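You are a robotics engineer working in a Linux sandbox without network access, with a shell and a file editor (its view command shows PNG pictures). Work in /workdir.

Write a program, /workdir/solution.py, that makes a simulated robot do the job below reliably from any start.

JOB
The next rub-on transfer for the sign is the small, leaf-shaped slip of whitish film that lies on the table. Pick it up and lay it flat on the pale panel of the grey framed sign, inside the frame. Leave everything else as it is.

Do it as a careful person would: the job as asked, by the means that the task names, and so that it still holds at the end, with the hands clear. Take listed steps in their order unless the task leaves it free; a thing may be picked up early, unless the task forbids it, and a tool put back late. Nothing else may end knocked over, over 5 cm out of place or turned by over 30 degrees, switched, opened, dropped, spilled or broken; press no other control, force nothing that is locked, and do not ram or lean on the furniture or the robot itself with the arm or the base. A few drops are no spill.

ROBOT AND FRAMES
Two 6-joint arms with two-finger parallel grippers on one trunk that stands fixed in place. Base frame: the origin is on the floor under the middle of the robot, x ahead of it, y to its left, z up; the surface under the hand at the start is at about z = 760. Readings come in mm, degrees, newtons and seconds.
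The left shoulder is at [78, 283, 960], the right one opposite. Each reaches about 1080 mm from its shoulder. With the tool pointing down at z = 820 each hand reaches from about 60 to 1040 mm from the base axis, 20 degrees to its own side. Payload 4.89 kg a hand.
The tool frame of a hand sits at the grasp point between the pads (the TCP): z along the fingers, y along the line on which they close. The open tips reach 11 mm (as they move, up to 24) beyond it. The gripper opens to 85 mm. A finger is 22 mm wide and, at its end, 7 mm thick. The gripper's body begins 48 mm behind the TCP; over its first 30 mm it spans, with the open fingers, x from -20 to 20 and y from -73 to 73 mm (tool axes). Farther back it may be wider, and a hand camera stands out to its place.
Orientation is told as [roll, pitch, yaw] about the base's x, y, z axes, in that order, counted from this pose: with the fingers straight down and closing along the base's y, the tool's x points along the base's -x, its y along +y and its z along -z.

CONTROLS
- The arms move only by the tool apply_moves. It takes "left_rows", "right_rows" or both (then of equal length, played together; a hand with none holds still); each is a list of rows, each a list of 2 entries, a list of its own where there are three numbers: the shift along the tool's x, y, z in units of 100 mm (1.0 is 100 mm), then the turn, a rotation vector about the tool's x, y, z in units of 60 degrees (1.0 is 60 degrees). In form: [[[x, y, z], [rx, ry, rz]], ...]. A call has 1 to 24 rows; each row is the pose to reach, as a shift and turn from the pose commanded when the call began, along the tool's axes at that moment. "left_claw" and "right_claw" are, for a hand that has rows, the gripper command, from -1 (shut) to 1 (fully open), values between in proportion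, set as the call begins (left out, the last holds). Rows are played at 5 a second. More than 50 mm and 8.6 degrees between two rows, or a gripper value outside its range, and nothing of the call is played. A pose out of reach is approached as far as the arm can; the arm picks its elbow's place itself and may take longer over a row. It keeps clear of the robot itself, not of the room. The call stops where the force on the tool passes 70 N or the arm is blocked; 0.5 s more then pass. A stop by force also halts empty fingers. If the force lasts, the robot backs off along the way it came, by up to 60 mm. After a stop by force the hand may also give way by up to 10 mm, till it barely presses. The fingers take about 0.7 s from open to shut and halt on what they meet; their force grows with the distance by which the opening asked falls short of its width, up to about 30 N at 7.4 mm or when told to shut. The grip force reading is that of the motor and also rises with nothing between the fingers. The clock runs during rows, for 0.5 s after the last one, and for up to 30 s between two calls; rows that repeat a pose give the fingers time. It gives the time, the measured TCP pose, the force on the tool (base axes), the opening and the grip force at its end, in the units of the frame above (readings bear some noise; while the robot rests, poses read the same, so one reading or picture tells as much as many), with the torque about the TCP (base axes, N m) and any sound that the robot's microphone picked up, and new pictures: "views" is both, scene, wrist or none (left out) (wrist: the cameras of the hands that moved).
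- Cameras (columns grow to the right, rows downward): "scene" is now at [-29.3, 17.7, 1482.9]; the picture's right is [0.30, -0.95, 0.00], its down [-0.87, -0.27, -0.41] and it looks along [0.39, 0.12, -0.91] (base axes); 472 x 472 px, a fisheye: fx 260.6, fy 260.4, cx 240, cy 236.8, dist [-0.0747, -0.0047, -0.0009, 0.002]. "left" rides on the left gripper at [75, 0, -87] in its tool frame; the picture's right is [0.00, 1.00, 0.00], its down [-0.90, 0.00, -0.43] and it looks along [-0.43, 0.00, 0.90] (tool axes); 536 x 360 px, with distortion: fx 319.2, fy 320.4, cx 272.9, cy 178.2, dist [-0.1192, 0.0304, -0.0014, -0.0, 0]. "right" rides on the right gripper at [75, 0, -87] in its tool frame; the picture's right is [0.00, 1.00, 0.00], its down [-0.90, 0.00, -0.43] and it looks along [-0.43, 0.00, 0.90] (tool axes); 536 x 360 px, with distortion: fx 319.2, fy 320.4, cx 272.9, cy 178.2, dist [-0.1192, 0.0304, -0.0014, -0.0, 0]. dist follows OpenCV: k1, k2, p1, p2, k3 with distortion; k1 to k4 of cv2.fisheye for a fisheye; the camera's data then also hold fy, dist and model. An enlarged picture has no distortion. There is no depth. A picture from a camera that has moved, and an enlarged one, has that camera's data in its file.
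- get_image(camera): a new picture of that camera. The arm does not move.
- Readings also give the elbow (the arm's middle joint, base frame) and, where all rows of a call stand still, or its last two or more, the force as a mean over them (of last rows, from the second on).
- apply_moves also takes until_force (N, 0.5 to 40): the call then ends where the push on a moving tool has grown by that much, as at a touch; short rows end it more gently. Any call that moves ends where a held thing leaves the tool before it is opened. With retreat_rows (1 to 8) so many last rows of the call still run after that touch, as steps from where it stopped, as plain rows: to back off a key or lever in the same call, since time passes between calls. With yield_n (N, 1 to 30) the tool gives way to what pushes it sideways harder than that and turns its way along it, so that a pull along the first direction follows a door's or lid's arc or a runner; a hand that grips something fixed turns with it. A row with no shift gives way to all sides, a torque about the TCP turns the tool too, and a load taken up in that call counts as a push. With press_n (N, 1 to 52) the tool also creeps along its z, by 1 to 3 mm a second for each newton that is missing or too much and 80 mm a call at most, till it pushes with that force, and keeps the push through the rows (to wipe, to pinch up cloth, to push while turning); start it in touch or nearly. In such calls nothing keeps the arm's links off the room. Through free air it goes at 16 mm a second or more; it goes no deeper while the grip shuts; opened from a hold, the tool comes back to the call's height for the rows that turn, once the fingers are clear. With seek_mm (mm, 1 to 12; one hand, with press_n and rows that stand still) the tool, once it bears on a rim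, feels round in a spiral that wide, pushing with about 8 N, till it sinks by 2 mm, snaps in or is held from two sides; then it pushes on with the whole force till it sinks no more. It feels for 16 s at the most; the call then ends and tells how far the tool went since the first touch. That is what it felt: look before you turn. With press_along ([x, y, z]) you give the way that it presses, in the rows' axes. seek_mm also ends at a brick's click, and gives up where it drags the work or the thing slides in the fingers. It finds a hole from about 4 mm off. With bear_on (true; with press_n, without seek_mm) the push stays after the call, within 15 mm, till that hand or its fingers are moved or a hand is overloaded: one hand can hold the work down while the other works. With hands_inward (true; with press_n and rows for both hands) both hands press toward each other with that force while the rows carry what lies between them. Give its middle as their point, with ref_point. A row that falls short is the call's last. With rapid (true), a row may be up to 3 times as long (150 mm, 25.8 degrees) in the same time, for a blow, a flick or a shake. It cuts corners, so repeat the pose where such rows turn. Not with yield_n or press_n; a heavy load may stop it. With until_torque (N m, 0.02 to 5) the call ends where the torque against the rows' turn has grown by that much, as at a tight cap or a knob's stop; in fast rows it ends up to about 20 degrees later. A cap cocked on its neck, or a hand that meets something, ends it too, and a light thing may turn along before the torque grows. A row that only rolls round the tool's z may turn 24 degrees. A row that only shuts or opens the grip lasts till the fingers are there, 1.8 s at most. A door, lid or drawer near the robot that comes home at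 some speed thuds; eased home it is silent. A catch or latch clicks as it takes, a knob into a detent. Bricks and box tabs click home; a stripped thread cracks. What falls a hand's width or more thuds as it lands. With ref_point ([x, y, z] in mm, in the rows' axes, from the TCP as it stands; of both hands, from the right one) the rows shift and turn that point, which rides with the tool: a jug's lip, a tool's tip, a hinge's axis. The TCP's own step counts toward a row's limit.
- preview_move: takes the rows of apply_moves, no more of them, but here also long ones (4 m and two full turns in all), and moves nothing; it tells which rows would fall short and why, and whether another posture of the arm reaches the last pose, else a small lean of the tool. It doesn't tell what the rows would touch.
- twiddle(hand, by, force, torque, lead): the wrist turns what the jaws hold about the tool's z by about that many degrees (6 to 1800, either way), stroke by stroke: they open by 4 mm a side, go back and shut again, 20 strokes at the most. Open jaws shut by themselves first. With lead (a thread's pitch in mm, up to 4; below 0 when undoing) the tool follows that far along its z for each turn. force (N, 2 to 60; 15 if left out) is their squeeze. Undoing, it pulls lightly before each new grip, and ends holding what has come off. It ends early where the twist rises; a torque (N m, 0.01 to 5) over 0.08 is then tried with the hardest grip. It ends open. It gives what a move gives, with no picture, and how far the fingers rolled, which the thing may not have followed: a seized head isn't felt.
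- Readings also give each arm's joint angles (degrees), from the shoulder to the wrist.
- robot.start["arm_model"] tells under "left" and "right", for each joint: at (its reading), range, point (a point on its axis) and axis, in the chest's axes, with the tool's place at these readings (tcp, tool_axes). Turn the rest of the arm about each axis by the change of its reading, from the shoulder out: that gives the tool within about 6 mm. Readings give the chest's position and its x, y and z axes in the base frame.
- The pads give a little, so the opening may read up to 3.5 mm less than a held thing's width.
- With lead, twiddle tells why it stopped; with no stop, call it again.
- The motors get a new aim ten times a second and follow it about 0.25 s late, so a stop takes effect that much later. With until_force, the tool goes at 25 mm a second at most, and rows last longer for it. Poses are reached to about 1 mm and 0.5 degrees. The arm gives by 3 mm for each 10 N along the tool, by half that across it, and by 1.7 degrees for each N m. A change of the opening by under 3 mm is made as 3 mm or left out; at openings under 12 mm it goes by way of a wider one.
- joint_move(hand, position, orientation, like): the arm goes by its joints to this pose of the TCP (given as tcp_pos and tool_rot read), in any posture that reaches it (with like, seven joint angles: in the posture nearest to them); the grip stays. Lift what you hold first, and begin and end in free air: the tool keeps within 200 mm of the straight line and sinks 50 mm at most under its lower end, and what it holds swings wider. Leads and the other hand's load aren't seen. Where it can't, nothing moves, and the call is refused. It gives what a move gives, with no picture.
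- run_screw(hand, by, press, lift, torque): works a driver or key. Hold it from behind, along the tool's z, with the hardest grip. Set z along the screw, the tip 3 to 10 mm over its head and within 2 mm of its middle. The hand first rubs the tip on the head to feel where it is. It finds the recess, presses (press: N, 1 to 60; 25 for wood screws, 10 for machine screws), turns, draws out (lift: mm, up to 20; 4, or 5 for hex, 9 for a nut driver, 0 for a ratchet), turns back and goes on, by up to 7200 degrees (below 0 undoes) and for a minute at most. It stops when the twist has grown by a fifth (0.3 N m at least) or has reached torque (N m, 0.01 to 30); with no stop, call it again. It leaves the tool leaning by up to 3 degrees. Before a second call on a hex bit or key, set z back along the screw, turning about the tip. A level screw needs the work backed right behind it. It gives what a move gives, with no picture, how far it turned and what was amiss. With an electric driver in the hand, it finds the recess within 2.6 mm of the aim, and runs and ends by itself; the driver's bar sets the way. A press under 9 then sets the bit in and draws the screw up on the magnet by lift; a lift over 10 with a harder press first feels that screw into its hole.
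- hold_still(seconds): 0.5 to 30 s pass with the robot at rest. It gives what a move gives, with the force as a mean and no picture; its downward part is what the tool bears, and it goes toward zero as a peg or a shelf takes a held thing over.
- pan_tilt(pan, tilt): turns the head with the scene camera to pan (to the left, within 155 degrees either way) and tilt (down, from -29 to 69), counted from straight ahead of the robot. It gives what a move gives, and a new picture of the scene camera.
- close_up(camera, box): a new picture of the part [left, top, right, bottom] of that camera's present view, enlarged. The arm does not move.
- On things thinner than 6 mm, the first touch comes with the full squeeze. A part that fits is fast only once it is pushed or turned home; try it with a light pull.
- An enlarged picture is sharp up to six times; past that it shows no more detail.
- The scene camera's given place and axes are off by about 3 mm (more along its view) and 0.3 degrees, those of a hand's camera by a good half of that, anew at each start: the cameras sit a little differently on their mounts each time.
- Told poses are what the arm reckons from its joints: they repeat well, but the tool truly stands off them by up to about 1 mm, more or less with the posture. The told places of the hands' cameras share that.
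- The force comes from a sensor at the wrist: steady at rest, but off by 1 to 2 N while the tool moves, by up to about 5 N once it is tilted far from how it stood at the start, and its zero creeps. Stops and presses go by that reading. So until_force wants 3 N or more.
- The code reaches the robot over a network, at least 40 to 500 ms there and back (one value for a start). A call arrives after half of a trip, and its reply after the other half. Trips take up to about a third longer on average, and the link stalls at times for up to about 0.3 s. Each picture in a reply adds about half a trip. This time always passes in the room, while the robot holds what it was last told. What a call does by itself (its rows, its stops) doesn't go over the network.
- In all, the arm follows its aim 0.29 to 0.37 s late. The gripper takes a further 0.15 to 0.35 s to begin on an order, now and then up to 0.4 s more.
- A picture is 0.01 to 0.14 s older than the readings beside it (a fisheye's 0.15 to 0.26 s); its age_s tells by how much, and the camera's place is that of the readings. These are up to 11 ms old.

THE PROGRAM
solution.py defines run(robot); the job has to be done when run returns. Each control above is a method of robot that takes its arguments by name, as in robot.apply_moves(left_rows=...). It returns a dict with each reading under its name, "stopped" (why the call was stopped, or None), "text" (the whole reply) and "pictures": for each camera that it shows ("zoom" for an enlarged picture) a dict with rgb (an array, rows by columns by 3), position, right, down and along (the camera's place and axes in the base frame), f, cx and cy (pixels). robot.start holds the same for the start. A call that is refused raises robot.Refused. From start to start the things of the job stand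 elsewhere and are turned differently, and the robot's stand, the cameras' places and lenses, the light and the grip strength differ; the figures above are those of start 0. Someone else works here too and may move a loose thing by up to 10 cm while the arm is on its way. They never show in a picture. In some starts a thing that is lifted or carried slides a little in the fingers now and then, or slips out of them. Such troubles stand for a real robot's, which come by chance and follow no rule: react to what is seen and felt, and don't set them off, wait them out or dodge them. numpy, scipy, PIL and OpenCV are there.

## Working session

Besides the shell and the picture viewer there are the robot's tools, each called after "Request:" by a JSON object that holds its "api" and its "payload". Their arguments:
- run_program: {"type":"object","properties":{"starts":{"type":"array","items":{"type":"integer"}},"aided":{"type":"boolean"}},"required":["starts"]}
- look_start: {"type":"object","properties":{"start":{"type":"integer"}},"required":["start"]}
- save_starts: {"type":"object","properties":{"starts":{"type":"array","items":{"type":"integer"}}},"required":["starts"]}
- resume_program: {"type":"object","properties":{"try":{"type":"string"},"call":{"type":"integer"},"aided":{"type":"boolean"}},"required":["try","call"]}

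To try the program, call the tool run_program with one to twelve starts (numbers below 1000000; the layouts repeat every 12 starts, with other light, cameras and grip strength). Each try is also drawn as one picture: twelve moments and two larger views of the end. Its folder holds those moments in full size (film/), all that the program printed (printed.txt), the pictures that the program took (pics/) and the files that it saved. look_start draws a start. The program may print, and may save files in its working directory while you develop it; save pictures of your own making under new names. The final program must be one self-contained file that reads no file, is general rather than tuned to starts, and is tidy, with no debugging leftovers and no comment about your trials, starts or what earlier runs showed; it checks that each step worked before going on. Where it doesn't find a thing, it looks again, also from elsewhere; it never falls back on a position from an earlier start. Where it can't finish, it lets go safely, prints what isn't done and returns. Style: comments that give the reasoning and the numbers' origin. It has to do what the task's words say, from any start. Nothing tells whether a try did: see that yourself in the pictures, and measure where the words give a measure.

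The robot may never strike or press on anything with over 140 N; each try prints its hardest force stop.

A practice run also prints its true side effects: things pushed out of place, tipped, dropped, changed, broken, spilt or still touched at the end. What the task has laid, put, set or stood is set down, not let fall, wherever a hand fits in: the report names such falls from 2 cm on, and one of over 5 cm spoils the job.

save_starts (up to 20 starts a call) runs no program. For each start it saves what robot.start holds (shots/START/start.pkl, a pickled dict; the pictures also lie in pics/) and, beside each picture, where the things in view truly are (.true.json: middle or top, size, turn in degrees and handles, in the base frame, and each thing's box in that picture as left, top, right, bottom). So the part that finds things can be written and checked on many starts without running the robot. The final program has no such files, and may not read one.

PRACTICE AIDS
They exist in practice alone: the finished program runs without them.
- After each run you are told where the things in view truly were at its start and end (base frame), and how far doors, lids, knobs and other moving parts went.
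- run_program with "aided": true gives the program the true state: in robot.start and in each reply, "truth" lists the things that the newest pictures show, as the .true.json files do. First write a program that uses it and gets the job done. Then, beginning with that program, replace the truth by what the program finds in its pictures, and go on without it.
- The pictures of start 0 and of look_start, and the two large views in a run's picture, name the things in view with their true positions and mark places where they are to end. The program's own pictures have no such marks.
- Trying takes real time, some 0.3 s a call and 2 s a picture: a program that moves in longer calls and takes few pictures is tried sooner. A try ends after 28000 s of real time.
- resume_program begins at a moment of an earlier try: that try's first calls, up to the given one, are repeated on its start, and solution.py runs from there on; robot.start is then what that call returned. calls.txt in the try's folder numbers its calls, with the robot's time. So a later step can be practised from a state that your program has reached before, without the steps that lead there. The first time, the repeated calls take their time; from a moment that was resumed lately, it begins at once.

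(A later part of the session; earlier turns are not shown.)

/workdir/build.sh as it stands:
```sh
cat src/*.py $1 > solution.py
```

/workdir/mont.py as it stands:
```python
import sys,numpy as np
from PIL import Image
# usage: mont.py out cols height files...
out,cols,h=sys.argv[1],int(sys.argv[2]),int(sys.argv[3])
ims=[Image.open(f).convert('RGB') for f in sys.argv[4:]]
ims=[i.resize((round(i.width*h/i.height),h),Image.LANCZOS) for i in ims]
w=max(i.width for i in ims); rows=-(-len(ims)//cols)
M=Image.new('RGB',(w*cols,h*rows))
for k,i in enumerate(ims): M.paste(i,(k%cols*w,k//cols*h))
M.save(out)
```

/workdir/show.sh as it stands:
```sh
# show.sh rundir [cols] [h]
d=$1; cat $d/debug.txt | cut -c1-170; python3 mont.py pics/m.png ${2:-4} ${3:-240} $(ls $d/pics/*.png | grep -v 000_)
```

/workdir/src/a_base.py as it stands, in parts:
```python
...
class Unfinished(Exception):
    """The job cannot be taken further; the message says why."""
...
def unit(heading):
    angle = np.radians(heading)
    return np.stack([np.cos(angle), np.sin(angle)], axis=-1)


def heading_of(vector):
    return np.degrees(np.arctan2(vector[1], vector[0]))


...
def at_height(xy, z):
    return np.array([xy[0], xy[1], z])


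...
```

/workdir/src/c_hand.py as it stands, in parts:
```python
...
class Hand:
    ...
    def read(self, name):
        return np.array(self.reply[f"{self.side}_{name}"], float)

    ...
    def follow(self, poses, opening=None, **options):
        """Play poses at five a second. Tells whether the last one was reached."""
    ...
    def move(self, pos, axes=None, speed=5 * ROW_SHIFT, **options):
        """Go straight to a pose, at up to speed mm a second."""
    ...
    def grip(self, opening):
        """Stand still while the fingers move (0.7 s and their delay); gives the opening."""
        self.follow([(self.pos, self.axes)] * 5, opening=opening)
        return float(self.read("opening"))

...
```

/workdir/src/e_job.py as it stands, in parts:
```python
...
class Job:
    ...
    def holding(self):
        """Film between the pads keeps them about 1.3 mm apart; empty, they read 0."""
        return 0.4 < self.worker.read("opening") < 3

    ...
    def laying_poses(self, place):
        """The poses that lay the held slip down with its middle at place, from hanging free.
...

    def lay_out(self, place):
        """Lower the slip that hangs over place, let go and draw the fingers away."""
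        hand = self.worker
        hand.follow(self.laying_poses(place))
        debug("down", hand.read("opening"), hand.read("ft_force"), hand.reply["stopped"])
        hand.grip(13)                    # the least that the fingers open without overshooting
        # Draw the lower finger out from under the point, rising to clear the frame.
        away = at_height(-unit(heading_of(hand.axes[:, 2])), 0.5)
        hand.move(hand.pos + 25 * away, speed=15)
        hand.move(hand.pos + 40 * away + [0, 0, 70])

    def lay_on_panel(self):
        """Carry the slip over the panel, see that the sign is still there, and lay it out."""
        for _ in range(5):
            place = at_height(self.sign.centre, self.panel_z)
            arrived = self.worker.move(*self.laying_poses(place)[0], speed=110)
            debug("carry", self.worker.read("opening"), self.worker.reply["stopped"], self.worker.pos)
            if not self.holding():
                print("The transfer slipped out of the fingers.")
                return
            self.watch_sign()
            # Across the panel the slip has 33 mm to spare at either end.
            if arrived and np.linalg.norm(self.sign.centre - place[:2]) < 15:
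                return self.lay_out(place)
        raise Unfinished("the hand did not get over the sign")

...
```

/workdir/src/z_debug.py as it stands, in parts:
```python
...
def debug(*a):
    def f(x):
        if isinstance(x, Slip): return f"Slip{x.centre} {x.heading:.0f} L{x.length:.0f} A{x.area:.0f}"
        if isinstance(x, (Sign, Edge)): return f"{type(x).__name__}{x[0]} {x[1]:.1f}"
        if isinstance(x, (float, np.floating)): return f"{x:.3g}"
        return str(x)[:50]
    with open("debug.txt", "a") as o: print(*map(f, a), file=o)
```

Request:
{"api": "resume_program", "payload": {"try": "022_start2", "call": 43}}

```text
start 2: the program ran to its end; ended at 122 s after 19 calls; force stops 0; side effects: none; picture: runs/026_start2/film.png
truly, at the start (base frame, mm): olive sprig transfer middle [750.0, -150.0, 760.0], its own corners [[750.0, -137.0, 760.0], [714.0, -166.0, 760.0], [783.0, -152.0, 760.0], [788.0, -133.0, 760.0]], 100% lying open; sign panel top [984.0, -152.0, 767.0], turned -91.0 degrees; burnisher middle [625.0, -353.0, 765.0], turned -90.0 degrees; bare wood plaque middle [860.0, 320.0, 766.0], turned -87.0 degrees; white backing board middle [883.0, 118.0, 761.0], turned -77.0 degrees; glue gun switch middle [835.0, -590.0, 792.0], slid to 0.0 (shut 0.0, open 8.0); hot glue gun middle [870.0, -555.0, 775.0], turned -90.0 degrees; printout middle [951.0, 154.0, 763.0], its own corners [[891.0, 229.0, 763.0], [894.0, 77.0, 763.0], [1010.0, 79.0, 763.0], [1007.0, 231.0, 761.0]], 100% lying open; paint brush middle [965.0, 320.0, 767.0], turned 88.0 degrees; loaded glue stick middle [835.0, -623.0, 776.0], slid to 0.0 (shut 0.0, open 50.0); silicone glue mat middle [875.0, -570.0, 761.0], turned -88.0 degrees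; old wood plaque middle [850.0, 515.0, 766.0], turned -94.0 degrees
truly, at the end (base frame, mm): olive sprig transfer middle [984.0, -155.0, 767.0], its own corners [[983.0, -141.0, 767.0], [949.0, -170.0, 767.0], [1017.0, -156.0, 767.0], [1022.0, -138.0, 767.0]], 100% lying open; sign panel top [984.0, -152.0, 767.0], turned -91.0 degrees; framed sign middle [984.0, -152.0, 768.0], turned -91.0 degrees; white backing board middle [883.0, 118.0, 761.0], turned -77.0 degrees; printout middle [951.0, 154.0, 763.0], its own corners [[891.0, 229.0, 763.0], [894.0, 77.0, 763.0], [1010.0, 79.0, 763.0], [1007.0, 231.0, 761.0]], 100% lying open; metal word middle [1108.0, -229.0, 761.0], turned -114.0 degrees; bare wood plaque middle [860.0, 320.0, 766.0], turned -87.0 degrees; paint brush middle [965.0, 320.0, 767.0], turned 88.0 degrees; pencil middle [1165.0, -320.0, 764.0], turned -82.0 degrees; wooden heart middle [1022.0, -451.0, 762.0], turned -70.0 degrees; ruler middle [1235.0, -170.0, 761.0], turned -88.0 degrees; burnisher middle [625.0, -353.0, 765.0], turned -90.0 degrees; small bowl middle [1220.0, 50.0, 783.0], turned -90.0 degrees; wooden star middle [1037.0, -516.0, 762.0], turned -98.0 degrees; pencil middle [1288.0, -274.0, 849.0], turned -29.0 degrees; glue gun trigger middle [870.0, -558.0, 775.0], slid to -0.0 (shut 0.0, open 12.0)
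truly, parts that move: glue gun switch slides from 0 (shut) to 8 (open) mm: 0 at the start, 0 to 0 on the way, 0 at the end; loaded glue stick slides from 0 (shut) to 50 (open) mm: 0 at the start, 0 to 0 on the way, 0 at the end; glue gun trigger slides from 0 (shut) to 12 (open) mm: -0 at the start, -0 to -0 on the way, -0 at the end
0.0
```

```bash
cd /workdir && python3 mont.py pics/m.png 3 240 $(ls runs/026_start2/pics/*zoom.png)
```

```text
(no output)
```

View /workdir/pics/m.png

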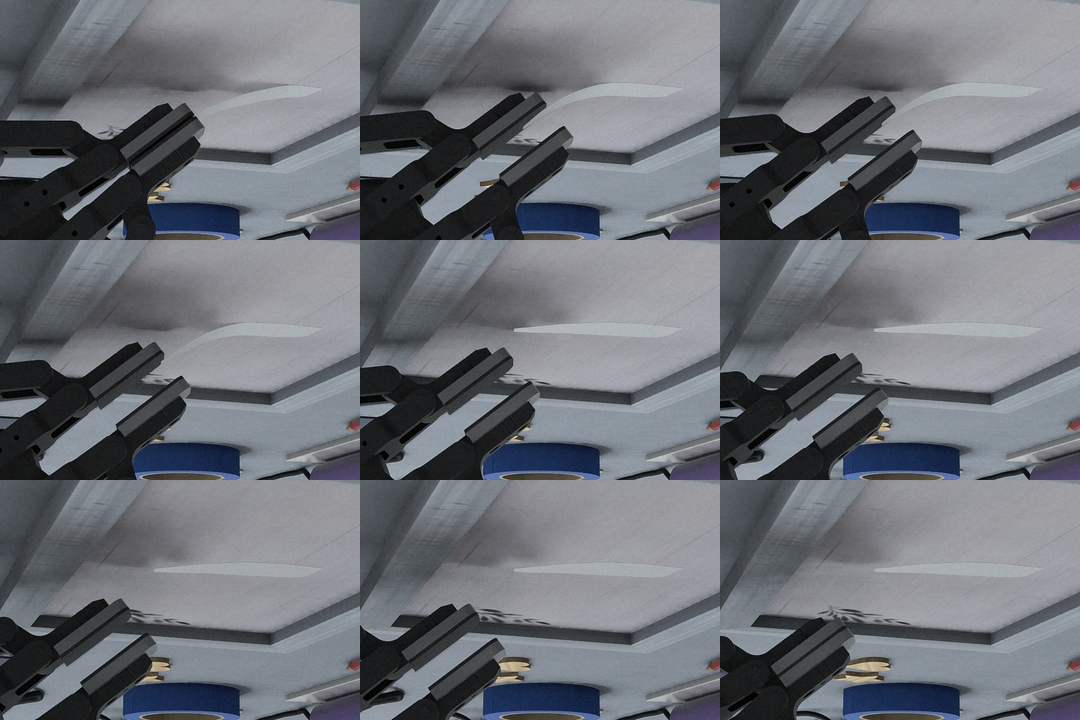

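```bash
cd /workdir && python - <<'E'
p='src/e_job.py'; s=open(p).read()
a=s.index("    def lay_out"); b=s.index("    def lay_on_panel")
s=s[:a]+'''    def lay_out(self, place):
        """Lower the slip that hangs over place, let go and draw the fingers away."""
        hand, poses = self.worker, self.laying_poses(place)
        hand.follow(poses)
        debug("down", hand.read("opening"), hand.read("ft_force"), hand.reply["stopped"])
        lowest = hand.pos
        away = at_height(-unit(heading_of(hand.axes[:, 2])), 0.5)       # rising, to clear the frame
        for speed in (15, 60, 150):
            hand.grip(13)                # the least that the fingers open without overshooting
            hand.move(lowest + 28 * away, speed=speed)
            # The film clings to a pad, too. Shutting the fingers tells whether it came off.
            hand.grip(0)
            if not self.holding():
                hand.move(hand.pos + 40 * away + [0, 0, 70])
                return
            hand.move(lowest, speed=15)
        raise Unfinished("the transfer clings to the finger")

'''+s[b:]
open(p,'w').write(s)
E
bash build.sh
```

```text
(no output)
```

Request:
{"api": "run_program", "payload": {"starts": [1020,2341,35678,40011,512344,60005,7122,88807,901232,100005,11110,123455]}}

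```text
start 1020: the program ran to its end; ended at 103 s after 53 calls; force stops 0; side effects: none; picture: runs/027_start1020/film.png
truly, at the start (base frame, mm): olive sprig transfer middle [800.0, -100.0, 760.0], its own corners [[800.0, -87.0, 760.0], [764.0, -116.0, 760.0], [833.0, -102.0, 760.0], [838.0, -83.0, 760.0]], 100% lying open; sign panel top [1019.0, -75.0, 767.0], turned -94.0 degrees; burnisher middle [675.0, -303.0, 765.0], turned -90.0 degrees; bare wood plaque middle [910.0, 370.0, 766.0], turned -87.0 degrees; white backing board middle [933.0, 168.0, 761.0], turned -77.0 degrees; old wood plaque middle [900.0, 565.0, 766.0], turned -94.0 degrees; paint brush middle [1015.0, 370.0, 767.0], turned 88.0 degrees; printout middle [1001.0, 204.0, 763.0], its own corners [[941.0, 279.0, 763.0], [944.0, 127.0, 763.0], [1060.0, 129.0, 763.0], [1057.0, 281.0, 761.0]], 100% lying open; lid middle [1110.0, 300.0, 839.0], turned -100.0 degrees; chalk paint pot middle [1110.0, 300.0, 801.0], turned -100.0 degrees
truly, at the end (base frame, mm): olive sprig transfer middle [1015.0, -73.0, 767.0], its own corners [[1013.0, -60.0, 767.0], [981.0, -92.0, 767.0], [1048.0, -72.0, 767.0], [1051.0, -54.0, 767.0]], 100% lying open; sign panel top [1019.0, -75.0, 767.0], turned -94.0 degrees; framed sign middle [1019.0, -75.0, 767.0], turned -94.0 degrees; white backing board middle [933.0, 168.0, 761.0], turned -77.0 degrees; printout middle [1001.0, 204.0, 763.0], its own corners [[941.0, 279.0, 763.0], [944.0, 127.0, 763.0], [1060.0, 129.0, 763.0], [1057.0, 281.0, 761.0]], 100% lying open; lid middle [1110.0, 300.0, 839.0], turned -100.0 degrees; burnisher middle [675.0, -303.0, 765.0], turned -90.0 degrees; bare wood plaque middle [910.0,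 370.0, 766.0], turned -87.0 degrees; chalk paint pot middle [1110.0, 300.0, 801.0], turned -100.0 degrees; paint brush middle [1015.0, 370.0, 767.0], turned 88.0 degrees; brush rinsing jar middle [1130.0, 420.0, 812.0], turned -90.0 degrees; metal word middle [1158.0, -179.0, 761.0], turned -114.0 degrees; craft stick middle [1215.0, 235.0, 761.0], turned -78.0 degrees; wooden heart middle [1072.0, -401.0, 762.0], turned -70.0 degrees; glue gun trigger middle [920.0, -508.0, 775.0], slid to -0.0 (shut 0.0, open 12.0); hot glue gun middle [920.0, -505.0, 775.0], turned -90.0 degrees
truly, parts that move: glue gun switch slides from 0 (shut) to 8 (open) mm: 0 at the start, 0 to 0 on the way, 0 at the end; loaded glue stick slides from 0 (shut) to 50 (open) mm: 0 at the start, 0 to 0 on the way, 0 at the end; glue gun trigger slides from 0 (shut) to 12 (open) mm: -0 at the start, -0 to -0 on the way, -0 at the end
The transfer lies flat on the panel, inside the frame.

start 2341: the program ran to its end; ended at 109 s after 53 calls; force stops 0; side effects: none; picture: runs/027_start2341/film.png
truly, at the start (base frame, mm): olive sprig transfer middle [800.0, -100.0, 760.0], its own corners [[800.0, -87.0, 760.0], [764.0, -116.0, 760.0], [833.0, -102.0, 760.0], [838.0, -83.0, 760.0]], 100% lying open; sign panel top [983.0, -238.0, 767.0], turned 7.0 degrees; burnisher middle [675.0, -303.0, 765.0], turned -90.0 degrees; glue gun switch middle [885.0, -540.0, 792.0], slid to 0.0 (shut 0.0, open 8.0); hot glue gun middle [920.0, -505.0, 775.0], turned -90.0 degrees; loaded glue stick middle [885.0, -573.0, 776.0], slid to 0.0 (shut 0.0, open 50.0); glue gun trigger middle [920.0, -508.0, 775.0], slid to -0.0 (shut 0.0, open 12.0); silicone glue mat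 middle [925.0, -520.0, 761.0], turned -88.0 degrees; framed sign middle [983.0, -238.0, 768.0], turned 7.0 degrees; white backing board middle [933.0, 168.0, 761.0], turned -77.0 degrees
truly, at the end (base frame, mm): olive sprig transfer middle [982.0, -238.0, 767.0], its own corners [[983.0, -224.0, 767.0], [946.0, -251.0, 767.0], [1015.0, -242.0, 767.0], [1021.0, -224.0, 767.0]], 100% lying open; sign panel top [983.0, -238.0, 767.0], turned 7.0 degrees; burnisher middle [675.0, -303.0, 765.0], turned -90.0 degrees; framed sign middle [983.0, -238.0, 768.0], turned 7.0 degrees; white backing board middle [933.0, 168.0, 761.0], turned -77.0 degrees; glue gun trigger middle [920.0, -508.0, 775.0], slid to -0.0 (shut 0.0, open 12.0); hot glue gun middle [920.0, -505.0, 775.0], turned -90.0 degrees; printout middle [1001.0, 204.0, 763.0], its own corners [[941.0, 279.0, 763.0], [944.0, 127.0, 763.0], [1060.0, 129.0, 763.0], [1057.0, 281.0, 761.0]], 100% lying open; silicone glue mat middle [925.0, -520.0, 761.0], turned -88.0 degrees; wooden heart middle [1072.0, -401.0, 762.0], turned -70.0 degrees; lid middle [1110.0, 300.0, 839.0], turned -100.0 degrees; wooden star middle [1087.0, -465.0, 762.0], turned -98.0 degrees; bare wood plaque middle [910.0, 370.0, 766.0], turned -87.0 degrees; chalk paint pot middle [1110.0, 300.0, 801.0], turned -100.0 degrees; metal word middle [1158.0, -179.0, 761.0], turned -114.0 degrees; paint brush middle [1015.0, 370.0, 767.0], turned 88.0 degrees
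truly, parts that move: glue gun switch slides from 0 (shut) to 8 (open) mm: 0 at the start, 0 to 0 on the way, 0 at the end; loaded glue stick slides from 0 (shut) to 50 (open) mm: 0 at the start, 0 to 0 on the way, 0 at the end; glue gun trigger slides from 0 (shut) to 12 (open) mm: -0 at the start, -0 to -0 on the way, -0 at the end
The transfer lies flat on the panel, inside the frame.

start 35678: the program ran to its end; ended at 121 s after 53 calls; force stops 0; side effects: none; picture: runs/027_start35678/film.png
truly, at the start (base frame, mm): olive sprig transfer middle [750.0, -150.0, 760.0], its own corners [[750.0, -137.0, 760.0], [714.0, -166.0, 760.0], [783.0, -152.0, 760.0], [788.0, -133.0, 760.0]], 100% lying open; sign panel top [984.0, -152.0, 767.0], turned -91.0 degrees; burnisher middle [625.0, -353.0, 765.0], turned -90.0 degrees; white backing board middle [883.0, 118.0, 761.0], turned -77.0 degrees; hot glue gun middle [870.0, -555.0, 775.0], turned -90.0 degrees; glue gun trigger middle [870.0, -558.0, 775.0], slid to -0.0 (shut 0.0, open 12.0); bare wood plaque middle [860.0, 320.0, 766.0], turned -87.0 degrees; loaded glue stick middle [835.0, -623.0, 776.0], slid to 0.0 (shut 0.0, open 50.0); silicone glue mat middle [875.0, -570.0, 761.0], turned -88.0 degrees
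truly, at the end (base frame, mm): olive sprig transfer middle [977.0, -146.0, 767.0], its own corners [[976.0, -133.0, 767.0], [942.0, -163.0, 767.0], [1010.0, -148.0, 767.0], [1015.0, -130.0, 767.0]], 100% lying open; sign panel top [984.0, -152.0, 767.0], turned -91.0 degrees; white backing board middle [883.0, 118.0, 761.0], turned -77.0 degrees; framed sign middle [984.0, -152.0, 768.0], turned -91.0 degrees; printout middle [951.0, 154.0, 763.0], its own corners [[891.0, 229.0, 763.0], [894.0, 77.0, 763.0], [1010.0, 79.0, 763.0], [1007.0, 231.0, 761.0]], 100% lying open; lid middle [1060.0, 250.0, 839.0], turned -100.0 degrees; burnisher middle [625.0, -353.0, 765.0], turned -90.0 degrees; chalk paint pot middle [1060.0, 250.0, 801.0], turned -100.0 degrees; bare wood plaque middle [860.0, 320.0, 766.0], turned -87.0 degrees; paint brush middle [965.0, 320.0, 767.0], turned 88.0 degrees; metal word middle [1108.0, -229.0, 761.0], turned -114.0 degrees; brush rinsing jar middle [1080.0, 370.0, 812.0], turned -90.0 degrees; craft stick middle [1165.0, 185.0, 761.0], turned -78.0 degrees; wooden heart middle [1022.0, -451.0, 762.0], turned -70.0 degrees; glue gun trigger middle [870.0, -558.0, 775.0], slid to -0.0 (shut 0.0, open 12.0); hot glue gun middle [870.0, -555.0, 775.0], turned -90.0 degrees
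truly, parts that move: glue gun trigger slides from 0 (shut) to 12 (open) mm: -0 at the start, -0 to -0 on the way, -0 at the end; loaded glue stick slides from 0 (shut) to 50 (open) mm: 0 at the start, 0 to 0 on the way, 0 at the end; glue gun switch slides from 0 (shut) to 8 (open) mm: 0 at the start, 0 to 0 on the way, 0 at the end
The transfer lies flat on the panel, inside the frame.

start 40011: the program ran to its end; ended at 125 s after 53 calls; force stops 0; side effects: none; picture: runs/027_start40011/film.png
truly, at the start (base frame, mm): olive sprig transfer middle [750.0, -100.0, 760.0], its own corners [[750.0, -87.0, 760.0], [714.0, -116.0, 760.0], [783.0, -102.0, 760.0], [788.0, -83.0, 760.0]], 100% lying open; sign panel top [975.0, -181.0, 767.0], turned -109.0 degrees; burnisher middle [625.0, -303.0, 765.0], turned -90.0 degrees; bare wood plaque middle [860.0, 370.0, 766.0], turned -87.0 degrees; white backing board middle [883.0, 168.0, 761.0], turned -77.0 degrees; glue gun switch middle [835.0, -540.0, 792.0], slid to 0.0 (shut 0.0, open 8.0); glue gun trigger middle [870.0, -508.0, 775.0], slid to -0.0 (shut 0.0, open 12.0); hot glue gun middle [870.0, -505.0, 775.0], turned -90.0 degrees; printout middle [951.0, 204.0, 763.0], its own corners [[891.0, 279.0, 763.0], [894.0, 127.0, 763.0], [1010.0, 129.0, 763.0], [1007.0, 281.0, 761.0]], 100% lying open; framed sign middle [975.0, -181.0, 768.0], turned -109.0 degrees; silicone glue mat middle [875.0, -520.0, 761.0], turned -88.0 degrees; loaded glue stick middle [835.0, -573.0, 776.0], slid to 0.0 (shut 0.0, open 50.0); paint brush middle [965.0, 370.0, 767.0], turned 88.0 degrees; old wood plaque middle [850.0, 565.0, 766.0], turned -94.0 degrees; lid middle [1060.0, 300.0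, 839.0], turned -100.0 degrees; wooden heart middle [1022.0, -401.0, 762.0], turned -70.0 degrees
truly, at the end (base frame, mm): olive sprig transfer middle [971.0, -182.0, 767.0], its own corners [[971.0, -168.0, 767.0], [936.0, -197.0, 767.0], [1004.0, -184.0, 767.0], [1009.0, -166.0, 767.0]], 100% lying open; sign panel top [975.0, -181.0, 767.0], turned -109.0 degrees; burnisher middle [625.0, -303.0, 765.0], turned -90.0 degrees; framed sign middle [975.0, -181.0, 768.0], turned -109.0 degrees; white backing board middle [883.0, 168.0, 761.0], turned -77.0 degrees; printout middle [951.0, 204.0, 763.0], its own corners [[891.0, 279.0, 763.0], [894.0, 127.0, 763.0], [1010.0, 129.0, 763.0], [1007.0, 281.0, 761.0]], 100% lying open; lid middle [1060.0, 300.0, 839.0], turned -100.0 degrees; glue gun trigger middle [870.0, -508.0, 775.0], slid to -0.0 (shut 0.0, open 12.0); wooden heart middle [1022.0, -401.0, 762.0], turned -70.0 degrees; hot glue gun middle [870.0, -505.0, 775.0], turned -90.0 degrees; chalk paint pot middle [1060.0, 300.0, 801.0], turned -100.0 degrees; silicone glue mat middle [875.0, -520.0, 761.0], turned -88.0 degrees; bare wood plaque middle [860.0, 370.0, 766.0], turned -87.0 degrees; metal word middle [1108.0, -179.0, 761.0], turned -114.0 degrees; paint brush middle [965.0, 370.0, 767.0], turned 88.0 degrees; wooden star middle [1037.0, -466.0, 762.0], turned -98.0 degrees
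truly, parts that move: glue gun switch slides from 0 (shut) to 8 (open) mm: 0 at the start, 0 to 0 on the way, 0 at the end; glue gun trigger slides from 0 (shut) to 12 (open) mm: -0 at the start, -0 to -0 on the way, -0 at the end; loaded glue stick slides from 0 (shut) to 50 (open) mm: 0 at the start, 0 to 0 on the way, 0 at the end
The transfer lies flat on the panel, inside the frame.

start 512344: the program ran to its end; ended at 111 s after 53 calls; force stops 0; side effects: none; picture: runs/027_start512344/film.png
truly, at the start (base frame, mm): olive sprig transfer middle [800.0, -100.0, 760.0], its own corners [[800.0, -87.0, 760.0], [764.0, -116.0, 760.0], [833.0, -102.0, 760.0], [838.0, -83.0, 760.0]], 100% lying open; sign panel top [1018.0, -47.0, 767.0], turned -179.0 degrees; burnisher middle [675.0, -303.0, 765.0], turned -90.0 degrees; glue gun switch middle [885.0, -540.0, 792.0], slid to 0.0 (shut 0.0, open 8.0); hot glue gun middle [920.0, -505.0, 775.0], turned -90.0 degrees; silicone glue mat middle [925.0, -520.0, 761.0], turned -88.0 degrees; loaded glue stick middle [885.0, -573.0, 776.0], slid to 0.0 (shut 0.0, open 50.0)
truly, at the end (base frame, mm): olive sprig transfer middle [1016.0, -44.0, 767.0], its own corners [[1014.0, -31.0, 767.0], [982.0, -64.0, 767.0], [1049.0, -43.0, 767.0], [1052.0, -24.0, 767.0]], 100% lying open; sign panel top [1018.0, -47.0, 767.0], turned -179.0 degrees; framed sign middle [1018.0, -47.0, 768.0], turned -179.0 degrees; lid middle [1110.0, 300.0, 839.0], turned -100.0 degrees; white backing board middle [933.0, 168.0, 761.0], turned -77.0 degrees; printout middle [1001.0, 204.0, 763.0], its own corners [[941.0, 279.0, 763.0], [944.0, 127.0, 763.0], [1060.0, 129.0, 763.0], [1057.0, 281.0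, 761.0]], 100% lying open; bare wood plaque middle [910.0, 370.0, 766.0], turned -87.0 degrees; chalk paint pot middle [1110.0, 300.0, 801.0], turned -100.0 degrees; paint brush middle [1015.0, 370.0, 767.0], turned 88.0 degrees; burnisher middle [675.0, -303.0, 765.0], turned -90.0 degrees; brush rinsing jar middle [1130.0, 420.0, 812.0], turned -90.0 degrees; metal word middle [1158.0, -179.0, 760.0], turned -114.0 degrees; craft stick middle [1215.0, 235.0, 761.0], turned -78.0 degrees; old wood plaque middle [900.0, 565.0, 766.0], turned -94.0 degrees; wooden heart middle [1072.0, -401.0, 762.0], turned -70.0 degrees; glue gun trigger middle [920.0, -508.0, 775.0], slid to -0.0 (shut 0.0, open 12.0)
truly, parts that move: glue gun switch slides from 0 (shut) to 8 (open) mm: 0 at the start, 0 to 0 on the way, 0 at the end; loaded glue stick slides from 0 (shut) to 50 (open) mm: 0 at the start, 0 to 0 on the way, 0 at the end; glue gun trigger slides from 0 (shut) to 12 (open) mm: -0 at the start, -0 to -0 on the way, -0 at the end
The transfer lies flat on the panel, inside the frame.

start 60005: the program ran to its end; ended at 103 s after 53 calls; force stops 0; side effects: none; picture: runs/027_start60005/film.png
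truly, at the start (base frame, mm): olive sprig transfer middle [800.0, -100.0, 760.0], its own corners [[800.0, -87.0, 760.0], [764.0, -116.0, 760.0], [833.0, -102.0, 760.0], [838.0, -83.0, 760.0]], 100% lying open; sign panel top [990.0, -131.0, 767.0], turned -77.0 degrees; burnisher middle [675.0, -303.0, 765.0], turned -90.0 degrees; framed sign middle [990.0, -131.0, 768.0], turned -77.0 degrees; white backing board middle [933.0, 168.0, 761.0], turned -77.0 degrees; bare wood plaque middle [910.0, 370.0, 766.0], turned -87.0 degrees
truly, at the end (base frame, mm): olive sprig transfer middle [985.0, -134.0, 767.0], its own corners [[984.0, -121.0, 767.0], [950.0, -150.0, 767.0], [1018.0, -135.0, 767.0], [1023.0, -117.0, 767.0]], 100% lying open; sign panel top [990.0, -131.0, 767.0], turned -77.0 degrees; burnisher middle [675.0, -303.0, 765.0], turned -90.0 degrees; white backing board middle [933.0, 168.0, 761.0], turned -77.0 degrees; framed sign middle [990.0, -131.0, 768.0], turned -77.0 degrees; printout middle [1001.0, 204.0, 763.0], its own corners [[941.0, 279.0, 763.0], [944.0, 127.0, 763.0], [1060.0, 129.0, 763.0], [1057.0, 281.0, 761.0]], 100% lying open; lid middle [1110.0, 300.0, 839.0], turned -100.0 degrees; bare wood plaque middle [910.0, 370.0, 766.0], turned -87.0 degrees; chalk paint pot middle [1110.0, 300.0, 801.0], turned -100.0 degrees; paint brush middle [1015.0, 370.0, 767.0], turned 88.0 degrees; glue gun trigger middle [920.0, -508.0, 775.0], slid to -0.0 (shut 0.0, open 12.0); hot glue gun middle [920.0, -505.0, 775.0], turned -90.0 degrees; wooden heart middle [1072.0, -401.0, 762.0], turned -70.0 degrees; silicone glue mat middle [925.0, -520.0, 761.0], turned -88.0 degrees; metal word middle [1158.0, -179.0, 761.0], turned -114.0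 degrees; brush rinsing jar middle [1130.0, 420.0, 812.0], turned -90.0 degrees
truly, parts that move: glue gun switch slides from 0 (shut) to 8 (open) mm: 0 at the start, 0 to 0 on the way, 0 at the end; loaded glue stick slides from 0 (shut) to 50 (open) mm: 0 at the start, 0 to 0 on the way, 0 at the end; glue gun trigger slides from 0 (shut) to 12 (open) mm: -0 at the start, -0 to -0 on the way, -0 at the end
The transfer lies flat on the panel, inside the frame.

start 7122: the program ran to its end; ended at 121 s after 53 calls; force stops 0; side effects: none; picture: runs/027_start7122/film.png
truly, at the start (base frame, mm): olive sprig transfer middle [800.0, -50.0, 760.0], its own corners [[800.0, -37.0, 760.0], [764.0, -66.0, 760.0], [833.0, -52.0, 760.0], [838.0, -33.0, 760.0]], 100% lying open; sign panel top [1009.0, -138.0, 767.0], turned 114.0 degrees; burnisher middle [675.0, -253.0, 765.0], turned -90.0 degrees; white backing board middle [933.0, 218.0, 761.0], turned -77.0 degrees; bare wood plaque middle [910.0, 420.0, 766.0], turned -87.0 degrees; hot glue gun middle [920.0, -455.0, 775.0], turned -90.0 degrees; glue gun trigger middle [920.0, -458.0, 775.0], slid to -0.0 (shut 0.0, open 12.0)
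truly, at the end (base frame, mm): olive sprig transfer middle [1010.0, -144.0, 767.0], its own corners [[1010.0, -130.0, 767.0], [975.0, -159.0, 767.0], [1044.0, -145.0, 767.0], [1049.0, -127.0, 767.0]], 100% lying open; sign panel top [1009.0, -138.0, 767.0], turned 114.0 degrees; burnisher middle [675.0, -253.0, 765.0], turned -90.0 degrees; framed sign middle [1009.0, -138.0, 768.0], turned 114.0 degrees; white backing board middle [933.0, 218.0, 761.0], turned -77.0 degrees; printout middle [1001.0, 254.0, 763.0], its own corners [[941.0, 329.0, 763.0], [944.0, 177.0, 763.0], [1060.0, 179.0, 763.0], [1057.0, 331.0, 761.0]], 100% lying open; glue gun trigger middle [920.0, -458.0, 775.0], slid to -0.0 (shut 0.0, open 12.0); hot glue gun middle [920.0, -455.0, 775.0], turned -90.0 degrees; lid middle [1110.0, 350.0, 839.0], turned -100.0 degrees; wooden heart middle [1072.0, -351.0, 762.0], turned -70.0 degrees; silicone glue mat middle [925.0, -470.0, 761.0], turned -88.0 degrees; chalk paint pot middle [1110.0, 350.0, 801.0], turned -100.0 degrees; bare wood plaque middle [910.0, 420.0, 766.0], turned -87.0 degrees; wooden star middle [1087.0, -416.0, 762.0], turned -98.0 degrees; metal word middle [1158.0, -129.0, 761.0], turned -114.0 degrees; paint brush middle [1015.0, 420.0, 767.0], turned 88.0 degrees
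truly, parts that move: glue gun trigger slides from 0 (shut) to 12 (open) mm: -0 at the start, -0 to -0 on the way, -0 at the end; loaded glue stick slides from 0 (shut) to 50 (open) mm: 0 at the start, 0 to 0 on the way, 0 at the end; glue gun switch slides from 0 (shut) to 8 (open) mm: 0 at the start, 0 to 0 on the way, 0 at the end
The transfer lies flat on the panel, inside the frame.

start 88807: the program ran to its end; ended at 111 s after 53 calls; force stops 0; side effects: none; picture: runs/027_start88807/film.png
truly, at the start (base frame, mm): olive sprig transfer middle [750.0, -50.0, 760.0], its own corners [[750.0, -37.0, 760.0], [714.0, -66.0, 760.0], [783.0, -52.0, 760.0], [788.0, -33.0, 760.0]], 100% lying open; sign panel top [1009.0, -121.0, 767.0], turned 90.0 degrees; burnisher middle [625.0, -253.0, 765.0], turned -90.0 degrees; white backing board middle [883.0, 218.0, 761.0], turned -77.0 degrees; bare wood plaque middle [860.0, 420.0, 766.0], turned -87.0 degrees; printout middle [951.0, 254.0, 763.0], its own corners [[891.0, 329.0, 763.0], [894.0, 177.0, 763.0], [1010.0, 179.0, 763.0], [1007.0, 331.0, 761.0]], 100% lying open
truly, at the end (base frame, mm): olive sprig transfer middle [1009.0, -117.0, 767.0], its own corners [[1009.0, -104.0, 767.0], [975.0, -134.0, 767.0], [1043.0, -118.0, 767.0], [1047.0, -100.0, 767.0]], 100% lying open; sign panel top [1009.0, -121.0, 767.0], turned 90.0 degrees; framed sign middle [1009.0, -121.0, 768.0], turned 90.0 degrees; white backing board middle [883.0, 218.0, 761.0], turned -77.0 degrees; printout middle [951.0, 254.0, 763.0], its own corners [[891.0, 329.0, 763.0], [894.0, 177.0, 763.0], [1010.0, 179.0, 763.0], [1007.0, 331.0, 761.0]], 100% lying open; burnisher middle [625.0,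 -253.0, 765.0], turned -90.0 degrees; lid middle [1060.0, 350.0, 839.0], turned -100.0 degrees; wooden heart middle [1022.0, -351.0, 762.0], turned -70.0 degrees; glue gun trigger middle [870.0, -458.0, 775.0], slid to -0.0 (shut 0.0, open 12.0); chalk paint pot middle [1060.0, 350.0, 801.0], turned -100.0 degrees; metal word middle [1108.0, -129.0, 760.0], turned -114.0 degrees; hot glue gun middle [870.0, -455.0, 775.0], turned -90.0 degrees; silicone glue mat middle [875.0, -470.0, 761.0], turned -88.0 degrees; wooden star middle [1037.0, -416.0, 762.0], turned -98.0 degrees; bare wood plaque middle [860.0, 420.0, 766.0], turned -87.0 degrees; paint brush middle [965.0, 420.0, 767.0], turned 88.0 degrees
truly, parts that move: glue gun switch slides from 0 (shut) to 8 (open) mm: 0 at the start, 0 to 0 on the way, 0 at the end; loaded glue stick slides from 0 (shut) to 50 (open) mm: 0 at the start, 0 to 0 on the way, 0 at the end; glue gun trigger slides from 0 (shut) to 12 (open) mm: -0 at the start, -0 to -0 on the way, -0 at the end
The transfer lies flat on the panel, inside the frame.

start 901232: the program ran to its end; ended at 128 s after 64 calls; force stops 0; side effects: none; picture: runs/027_start901232/film.png
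truly, at the start (base frame, mm): olive sprig transfer middle [750.0, -150.0, 760.0], its own corners [[750.0, -137.0, 760.0], [714.0, -166.0, 760.0], [783.0, -152.0, 760.0], [788.0, -133.0, 760.0]], 100% lying open; sign panel top [964.0, -223.0, 767.0], turned -100.0 degrees; burnisher middle [625.0, -353.0, 765.0], turned -90.0 degrees; bare wood plaque middle [860.0, 320.0, 766.0], turned -87.0 degrees; white backing board middle [883.0, 118.0, 761.0], turned -77.0 degrees; glue gun switch middle [835.0, -590.0, 792.0], slid to 0.0 (shut 0.0, open 8.0); hot glue gun middle [870.0, -555.0, 775.0], turned -90.0 degrees; silicone glue mat middle [875.0, -570.0, 761.0], turned -88.0 degrees; printout middle [951.0, 154.0, 763.0], its own corners [[891.0, 229.0, 763.0], [894.0, 77.0, 763.0], [1010.0, 79.0, 763.0], [1007.0, 231.0, 761.0]], 100% lying open; loaded glue stick middle [835.0, -623.0, 776.0], slid to 0.0 (shut 0.0, open 50.0); framed sign middle [964.0, -223.0, 767.0], turned -100.0 degrees; paint brush middle [965.0, 320.0, 767.0], turned 88.0 degrees; old wood plaque middle [850.0, 515.0, 766.0], turned -94.0 degrees; wooden heart middle [1022.0, -451.0, 762.0], turned -70.0 degrees; lid middle [1060.0, 250.0, 839.0], turned -100.0 degrees; wooden star middle [1037.0, -516.0, 762.0], turned -98.0 degrees
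truly, at the end (base frame, mm): olive sprig transfer middle [961.0, -225.0, 768.0], its own corners [[962.0, -211.0, 769.0], [925.0, -238.0, 767.0], [994.0, -229.0, 767.0], [1000.0, -211.0, 767.0]], 100% lying open; sign panel top [964.0, -223.0, 767.0], turned -100.0 degrees; burnisher middle [625.0, -353.0, 765.0], turned -90.0 degrees; framed sign middle [964.0, -223.0, 767.0], turned -100.0 degrees; white backing board middle [883.0, 118.0, 761.0], turned -77.0 degrees; printout middle [951.0, 154.0, 763.0], its own corners [[891.0, 229.0, 763.0], [894.0, 77.0, 763.0], [1010.0, 79.0, 763.0], [1007.0, 231.0, 761.0]], 100% lying open; lid middle [1060.0, 250.0, 839.0], turned -100.0 degrees; glue gun trigger middle [870.0, -558.0, 775.0], slid to -0.0 (shut 0.0, open 12.0); chalk paint pot middle [1060.0, 250.0, 801.0], turned -100.0 degrees; wooden heart middle [1022.0, -451.0, 762.0], turned -70.0 degrees; hot glue gun middle [870.0, -555.0, 775.0], turned -90.0 degrees; bare wood plaque middle [860.0, 320.0, 766.0], turned -87.0 degrees; silicone glue mat middle [875.0, -570.0, 761.0], turned -88.0 degrees; paint brush middle [965.0, 320.0, 767.0], turned 88.0 degrees; metal word middle [1108.0, -229.0, 761.0], turned -114.0 degrees; wooden star middle [1037.0, -516.0, 762.0], turned -98.0 degrees
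truly, parts that move: glue gun switch slides from 0 (shut) to 8 (open) mm: 0 at the start, 0 to 0 on the way, 0 at the end; loaded glue stick slides from 0 (shut) to 50 (open) mm: 0 at the start, 0 to 0 on the way, 0 at the end; glue gun trigger slides from 0 (shut) to 12 (open) mm: -0 at the start, -0 to -0 on the way, -0 at the end
The transfer lies flat on the panel, inside the frame.

start 100005: the program ran to its end; ended at 120 s after 53 calls; force stops 0; side effects: none; picture: runs/027_start100005/film.png
truly, at the start (base frame, mm): olive sprig transfer middle [800.0, -50.0, 760.0], its own corners [[800.0, -37.0, 760.0], [764.0, -66.0, 760.0], [833.0, -52.0, 760.0], [838.0, -33.0, 760.0]], 100% lying open; sign panel top [1021.0, -65.0, 767.0], turned 85.0 degrees; burnisher middle [675.0, -253.0, 765.0], turned -90.0 degrees
truly, at the end (base frame, mm): olive sprig transfer middle [1017.0, -71.0, 767.0], its own corners [[1015.0, -57.0, 767.0], [983.0, -89.0, 767.0], [1050.0, -70.0, 767.0], [1053.0, -51.0, 767.0]], 100% lying open; sign panel top [1021.0, -65.0, 767.0], turned 85.0 degrees; white backing board middle [933.0, 218.0, 761.0], turned -77.0 degrees; framed sign middle [1021.0, -65.0, 768.0], turned 85.0 degrees; printout middle [1001.0, 254.0, 763.0], its own corners [[941.0, 329.0, 763.0], [944.0, 177.0, 763.0], [1060.0, 179.0, 763.0], [1057.0, 331.0, 761.0]], 100% lying open; burnisher middle [675.0, -253.0, 765.0], turned -90.0 degrees; lid middle [1110.0, 350.0, 839.0], turned -100.0 degrees; bare wood plaque middle [910.0, 420.0, 766.0], turned -87.0 degrees; chalk paint pot middle [1110.0, 350.0, 801.0], turned -100.0 degrees; paint brush middle [1015.0, 420.0, 767.0], turned 88.0 degrees; metal word middle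 [1158.0, -129.0, 761.0], turned -114.0 degrees; wooden heart middle [1072.0, -351.0, 762.0], turned -70.0 degrees; glue gun trigger middle [920.0, -458.0, 775.0], slid to -0.0 (shut 0.0, open 12.0); hot glue gun middle [920.0, -455.0, 775.0], turned -90.0 degrees; brush rinsing jar middle [1130.0, 470.0, 812.0], turned -90.0 degrees; silicone glue mat middle [925.0, -470.0, 761.0], turned -88.0 degrees
truly, parts that move: glue gun switch slides from 0 (shut) to 8 (open) mm: 0 at the start, 0 to 0 on the way, 0 at the end; loaded glue stick slides from 0 (shut) to 50 (open) mm: 0 at the start, 0 to 0 on the way, 0 at the end; glue gun trigger slides from 0 (shut) to 12 (open) mm: -0 at the start, -0 to -0 on the way, -0 at the end
The transfer lies flat on the panel, inside the frame.

start 11110: the program ran to its end; ended at 114 s after 53 calls; force stops 0; side effects: none; picture: runs/027_start11110/film.png
truly, at the start (base frame, mm): olive sprig transfer middle [800.0, -100.0, 760.0], its own corners [[800.0, -87.0, 760.0], [764.0, -116.0, 760.0], [833.0, -102.0, 760.0], [838.0, -83.0, 760.0]], 100% lying open; sign panel top [965.0, -156.0, 766.0], turned -98.0 degrees; burnisher middle [675.0, -303.0, 765.0], turned -90.0 degrees; bare wood plaque middle [910.0, 370.0, 766.0], turned -87.0 degrees; framed sign middle [965.0, -156.0, 767.0], turned -98.0 degrees; white backing board middle [933.0, 168.0, 761.0], turned -77.0 degrees; glue gun switch middle [885.0, -540.0, 792.0], slid to 0.0 (shut 0.0, open 8.0); glue gun trigger middle [920.0, -508.0, 775.0], slid to -0.0 (shut 0.0, open 12.0); hot glue gun middle [920.0, -505.0, 775.0], turned -90.0 degrees; silicone glue mat middle [925.0, -520.0, 761.0], turned -88.0 degrees; loaded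 glue stick middle [885.0, -573.0, 776.0], slid to 0.0 (shut 0.0, open 50.0); printout middle [1001.0, 204.0, 763.0], its own corners [[941.0, 279.0, 763.0], [944.0, 127.0, 763.0], [1060.0, 129.0, 763.0], [1057.0, 281.0, 761.0]], 100% lying open; paint brush middle [1015.0, 370.0, 767.0], turned 88.0 degrees
truly, at the end (base frame, mm): olive sprig transfer middle [959.0, -156.0, 767.0], its own corners [[958.0, -143.0, 767.0], [924.0, -173.0, 767.0], [992.0, -158.0, 767.0], [997.0, -140.0, 767.0]], 100% lying open; sign panel top [965.0, -156.0, 766.0], turned -98.0 degrees; burnisher middle [675.0, -303.0, 765.0], turned -90.0 degrees; framed sign middle [965.0, -156.0, 767.0], turned -98.0 degrees; white backing board middle [933.0, 168.0, 761.0], turned -77.0 degrees; printout middle [1001.0, 204.0, 763.0], its own corners [[941.0, 279.0, 763.0], [944.0, 127.0, 763.0], [1060.0, 129.0, 763.0], [1057.0, 281.0, 761.0]], 100% lying open; bare wood plaque middle [910.0, 370.0, 766.0], turned -87.0 degrees; lid middle [1110.0, 300.0, 839.0], turned -100.0 degrees; glue gun trigger middle [920.0, -508.0, 775.0], slid to -0.0 (shut 0.0, open 12.0); hot glue gun middle [920.0, -505.0, 775.0], turned -90.0 degrees; chalk paint pot middle [1110.0, 300.0, 801.0], turned -100.0 degrees; silicone glue mat middle [925.0, -520.0, 761.0], turned -88.0 degrees; paint brush middle [1015.0, 370.0, 767.0], turned 88.0 degrees; wooden heart middle [1072.0, -401.0, 762.0], turned -70.0 degrees; metal word middle [1158.0, -179.0, 760.0], turned -114.0 degrees; wooden star middle [1087.0, -466.0, 762.0], turned -98.0 degrees
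truly, parts that move: glue gun switch slides from 0 (shut) to 8 (open) mm: 0 at the start, 0 to 0 on the way, 0 at the end; glue gun trigger slides from 0 (shut) to 12 (open) mm: -0 at the start, -0 to -0 on the way, -0 at the end; loaded glue stick slides from 0 (shut) to 50 (open) mm: 0 at the start, 0 to 0 on the way, 0 at the end
The transfer lies flat on the panel, inside the frame.

start 123455: the program ran to its end; ended at 111 s after 53 calls; force stops 0; side effects: none; picture: runs/027_start123455/film.png
truly, at the start (base frame, mm): olive sprig transfer middle [800.0, -150.0, 760.0], its own corners [[800.0, -137.0, 760.0], [764.0, -166.0, 760.0], [833.0, -152.0, 760.0], [838.0, -133.0, 760.0]], 100% lying open; sign panel top [971.0, -182.0, 766.0], turned 80.0 degrees; burnisher middle [675.0, -353.0, 765.0], turned -90.0 degrees; bare wood plaque middle [910.0, 320.0, 766.0], turned -87.0 degrees; white backing board middle [933.0, 118.0, 761.0], turned -77.0 degrees; printout middle [1001.0, 154.0, 763.0], its own corners [[941.0, 229.0, 763.0], [944.0, 77.0, 763.0], [1060.0, 79.0, 763.0], [1057.0, 231.0, 761.0]], 100% lying open; paint brush middle [1015.0, 320.0, 767.0], turned 88.0 degrees; old wood plaque middle [900.0, 515.0, 766.0], turned -94.0 degrees; hot glue gun middle [920.0, -555.0, 775.0], turned -90.0 degrees; lid middle [1110.0, 250.0, 839.0], turned -100.0 degrees
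truly, at the end (base frame, mm): olive sprig transfer middle [972.0, -181.0, 767.0], its own corners [[972.0, -167.0, 767.0], [936.0, -196.0, 767.0], [1005.0, -183.0, 767.0], [1010.0, -165.0, 767.0]], 100% lying open; sign panel top [971.0, -182.0, 766.0], turned 80.0 degrees; burnisher middle [675.0, -353.0, 765.0], turned -90.0 degrees; framed sign middle [971.0, -182.0, 767.0], turned 80.0 degrees; white backing board middle [933.0, 118.0, 761.0], turned -77.0 degrees; printout middle [1001.0, 154.0, 763.0], its own corners [[941.0, 229.0, 763.0], [944.0, 77.0, 763.0], [1060.0, 79.0, 763.0], [1057.0, 231.0, 761.0]], 100% lying open; lid middle [1110.0, 250.0, 839.0], turned -100.0 degrees; bare wood plaque middle [910.0, 320.0, 766.0], turned -87.0 degrees; chalk paint pot middle [1110.0, 250.0, 801.0], turned -100.0 degrees; paint brush middle [1015.0, 320.0, 767.0], turned 88.0 degrees; glue gun trigger middle [920.0, -558.0, 775.0], slid to -0.0 (shut 0.0, open 12.0); hot glue gun middle [920.0, -555.0, 775.0], turned -90.0 degrees; wooden heart middle [1072.0, -451.0, 762.0], turned -70.0 degrees; silicone glue mat middle [925.0, -570.0, 761.0], turned -88.0 degrees; metal word middle [1158.0, -229.0, 760.0], turned -114.0 degrees; brush rinsing jar middle [1130.0, 370.0, 812.0], turned -90.0 degrees
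truly, parts that move: glue gun switch slides from 0 (shut) to 8 (open) mm: 0 at the start, 0 to 0 on the way, 0 at the end; glue gun trigger slides from 0 (shut) to 12 (open) mm: -0 at the start, -0 to -0 on the way, -0 at the end
The transfer lies flat on the panel, inside the frame.
```

```bash
cd /workdir && cp solution.py good_027.py
bash show.sh runs/027_start901232 5 190 | cut -c1-100
```

```text
survey Slip[ 761.  -151.3] 16 L80 A1432 Sign[ 970.3 -224.9] 80.2 Edge[478.6  -1.5] -0.1 39135
edge Edge[491.7 -52.5] -0.1
slip Slip[ 755.9 -149.6] 16 L79 A1347 Edge[491.7 -52.5] -0.1 28.6 bite -240
stroke [ 755.9 -149.6  101. ] [530.3 -66.7 142.9] 85 10.1
touch [ 760.8 -172.3  784. ] stopped in row 15 (right hand): the force on the t
slip Slip[587.5 -87.4] 88 L78 A1331 Edge[491.7 -52.5] -0.1 27.8 bite -4.14e+03
stroke [587.5 -87.4 172.1] [506.3 -17.6 106.4] 38 9.87
touch [610.9 -91.  784. ] stopped in row 15 (right hand): the force on the t
slip Slip[522.4 -44.9] 47 L79 A1326 Edge[491.3 -25.9] 0.0 23.8 bite -22
stroke [522.4 -44.9 130.3] [506.2 -16.5 107.1] 12 9.75
touch [537.4 -62.9 783.9] stopped in row 15 (right hand): the force on the t
slip Slip[507.8 -19.5] 23 L79 A1345 Edge[491.2 -23.5] -0.0 23.5 bite 15.1
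sign Sign[ 961.9 -225.4] 79.3 0.114
pinch 1.2 [-0.1 -0.7 -1.4] 64.1
peel 1.2 None
lift 1.2 None
carry 1.2 None [ 967.6 -224.2  847.4]
sign Sign[ 961.9 -227.1] 81.0 0.238
down 1.2 [ 0.2 -0.1 -1.5] None
sign Sign[ 962.4 -225.1] 79.3 0.116
laid Slip[ 966.6 -226.4] 12 L79 A1311 6.44 37.3
laid Slip[ 964.  -224.1] 12 L79 A1299 8.35 35.7
apart 1.9
```

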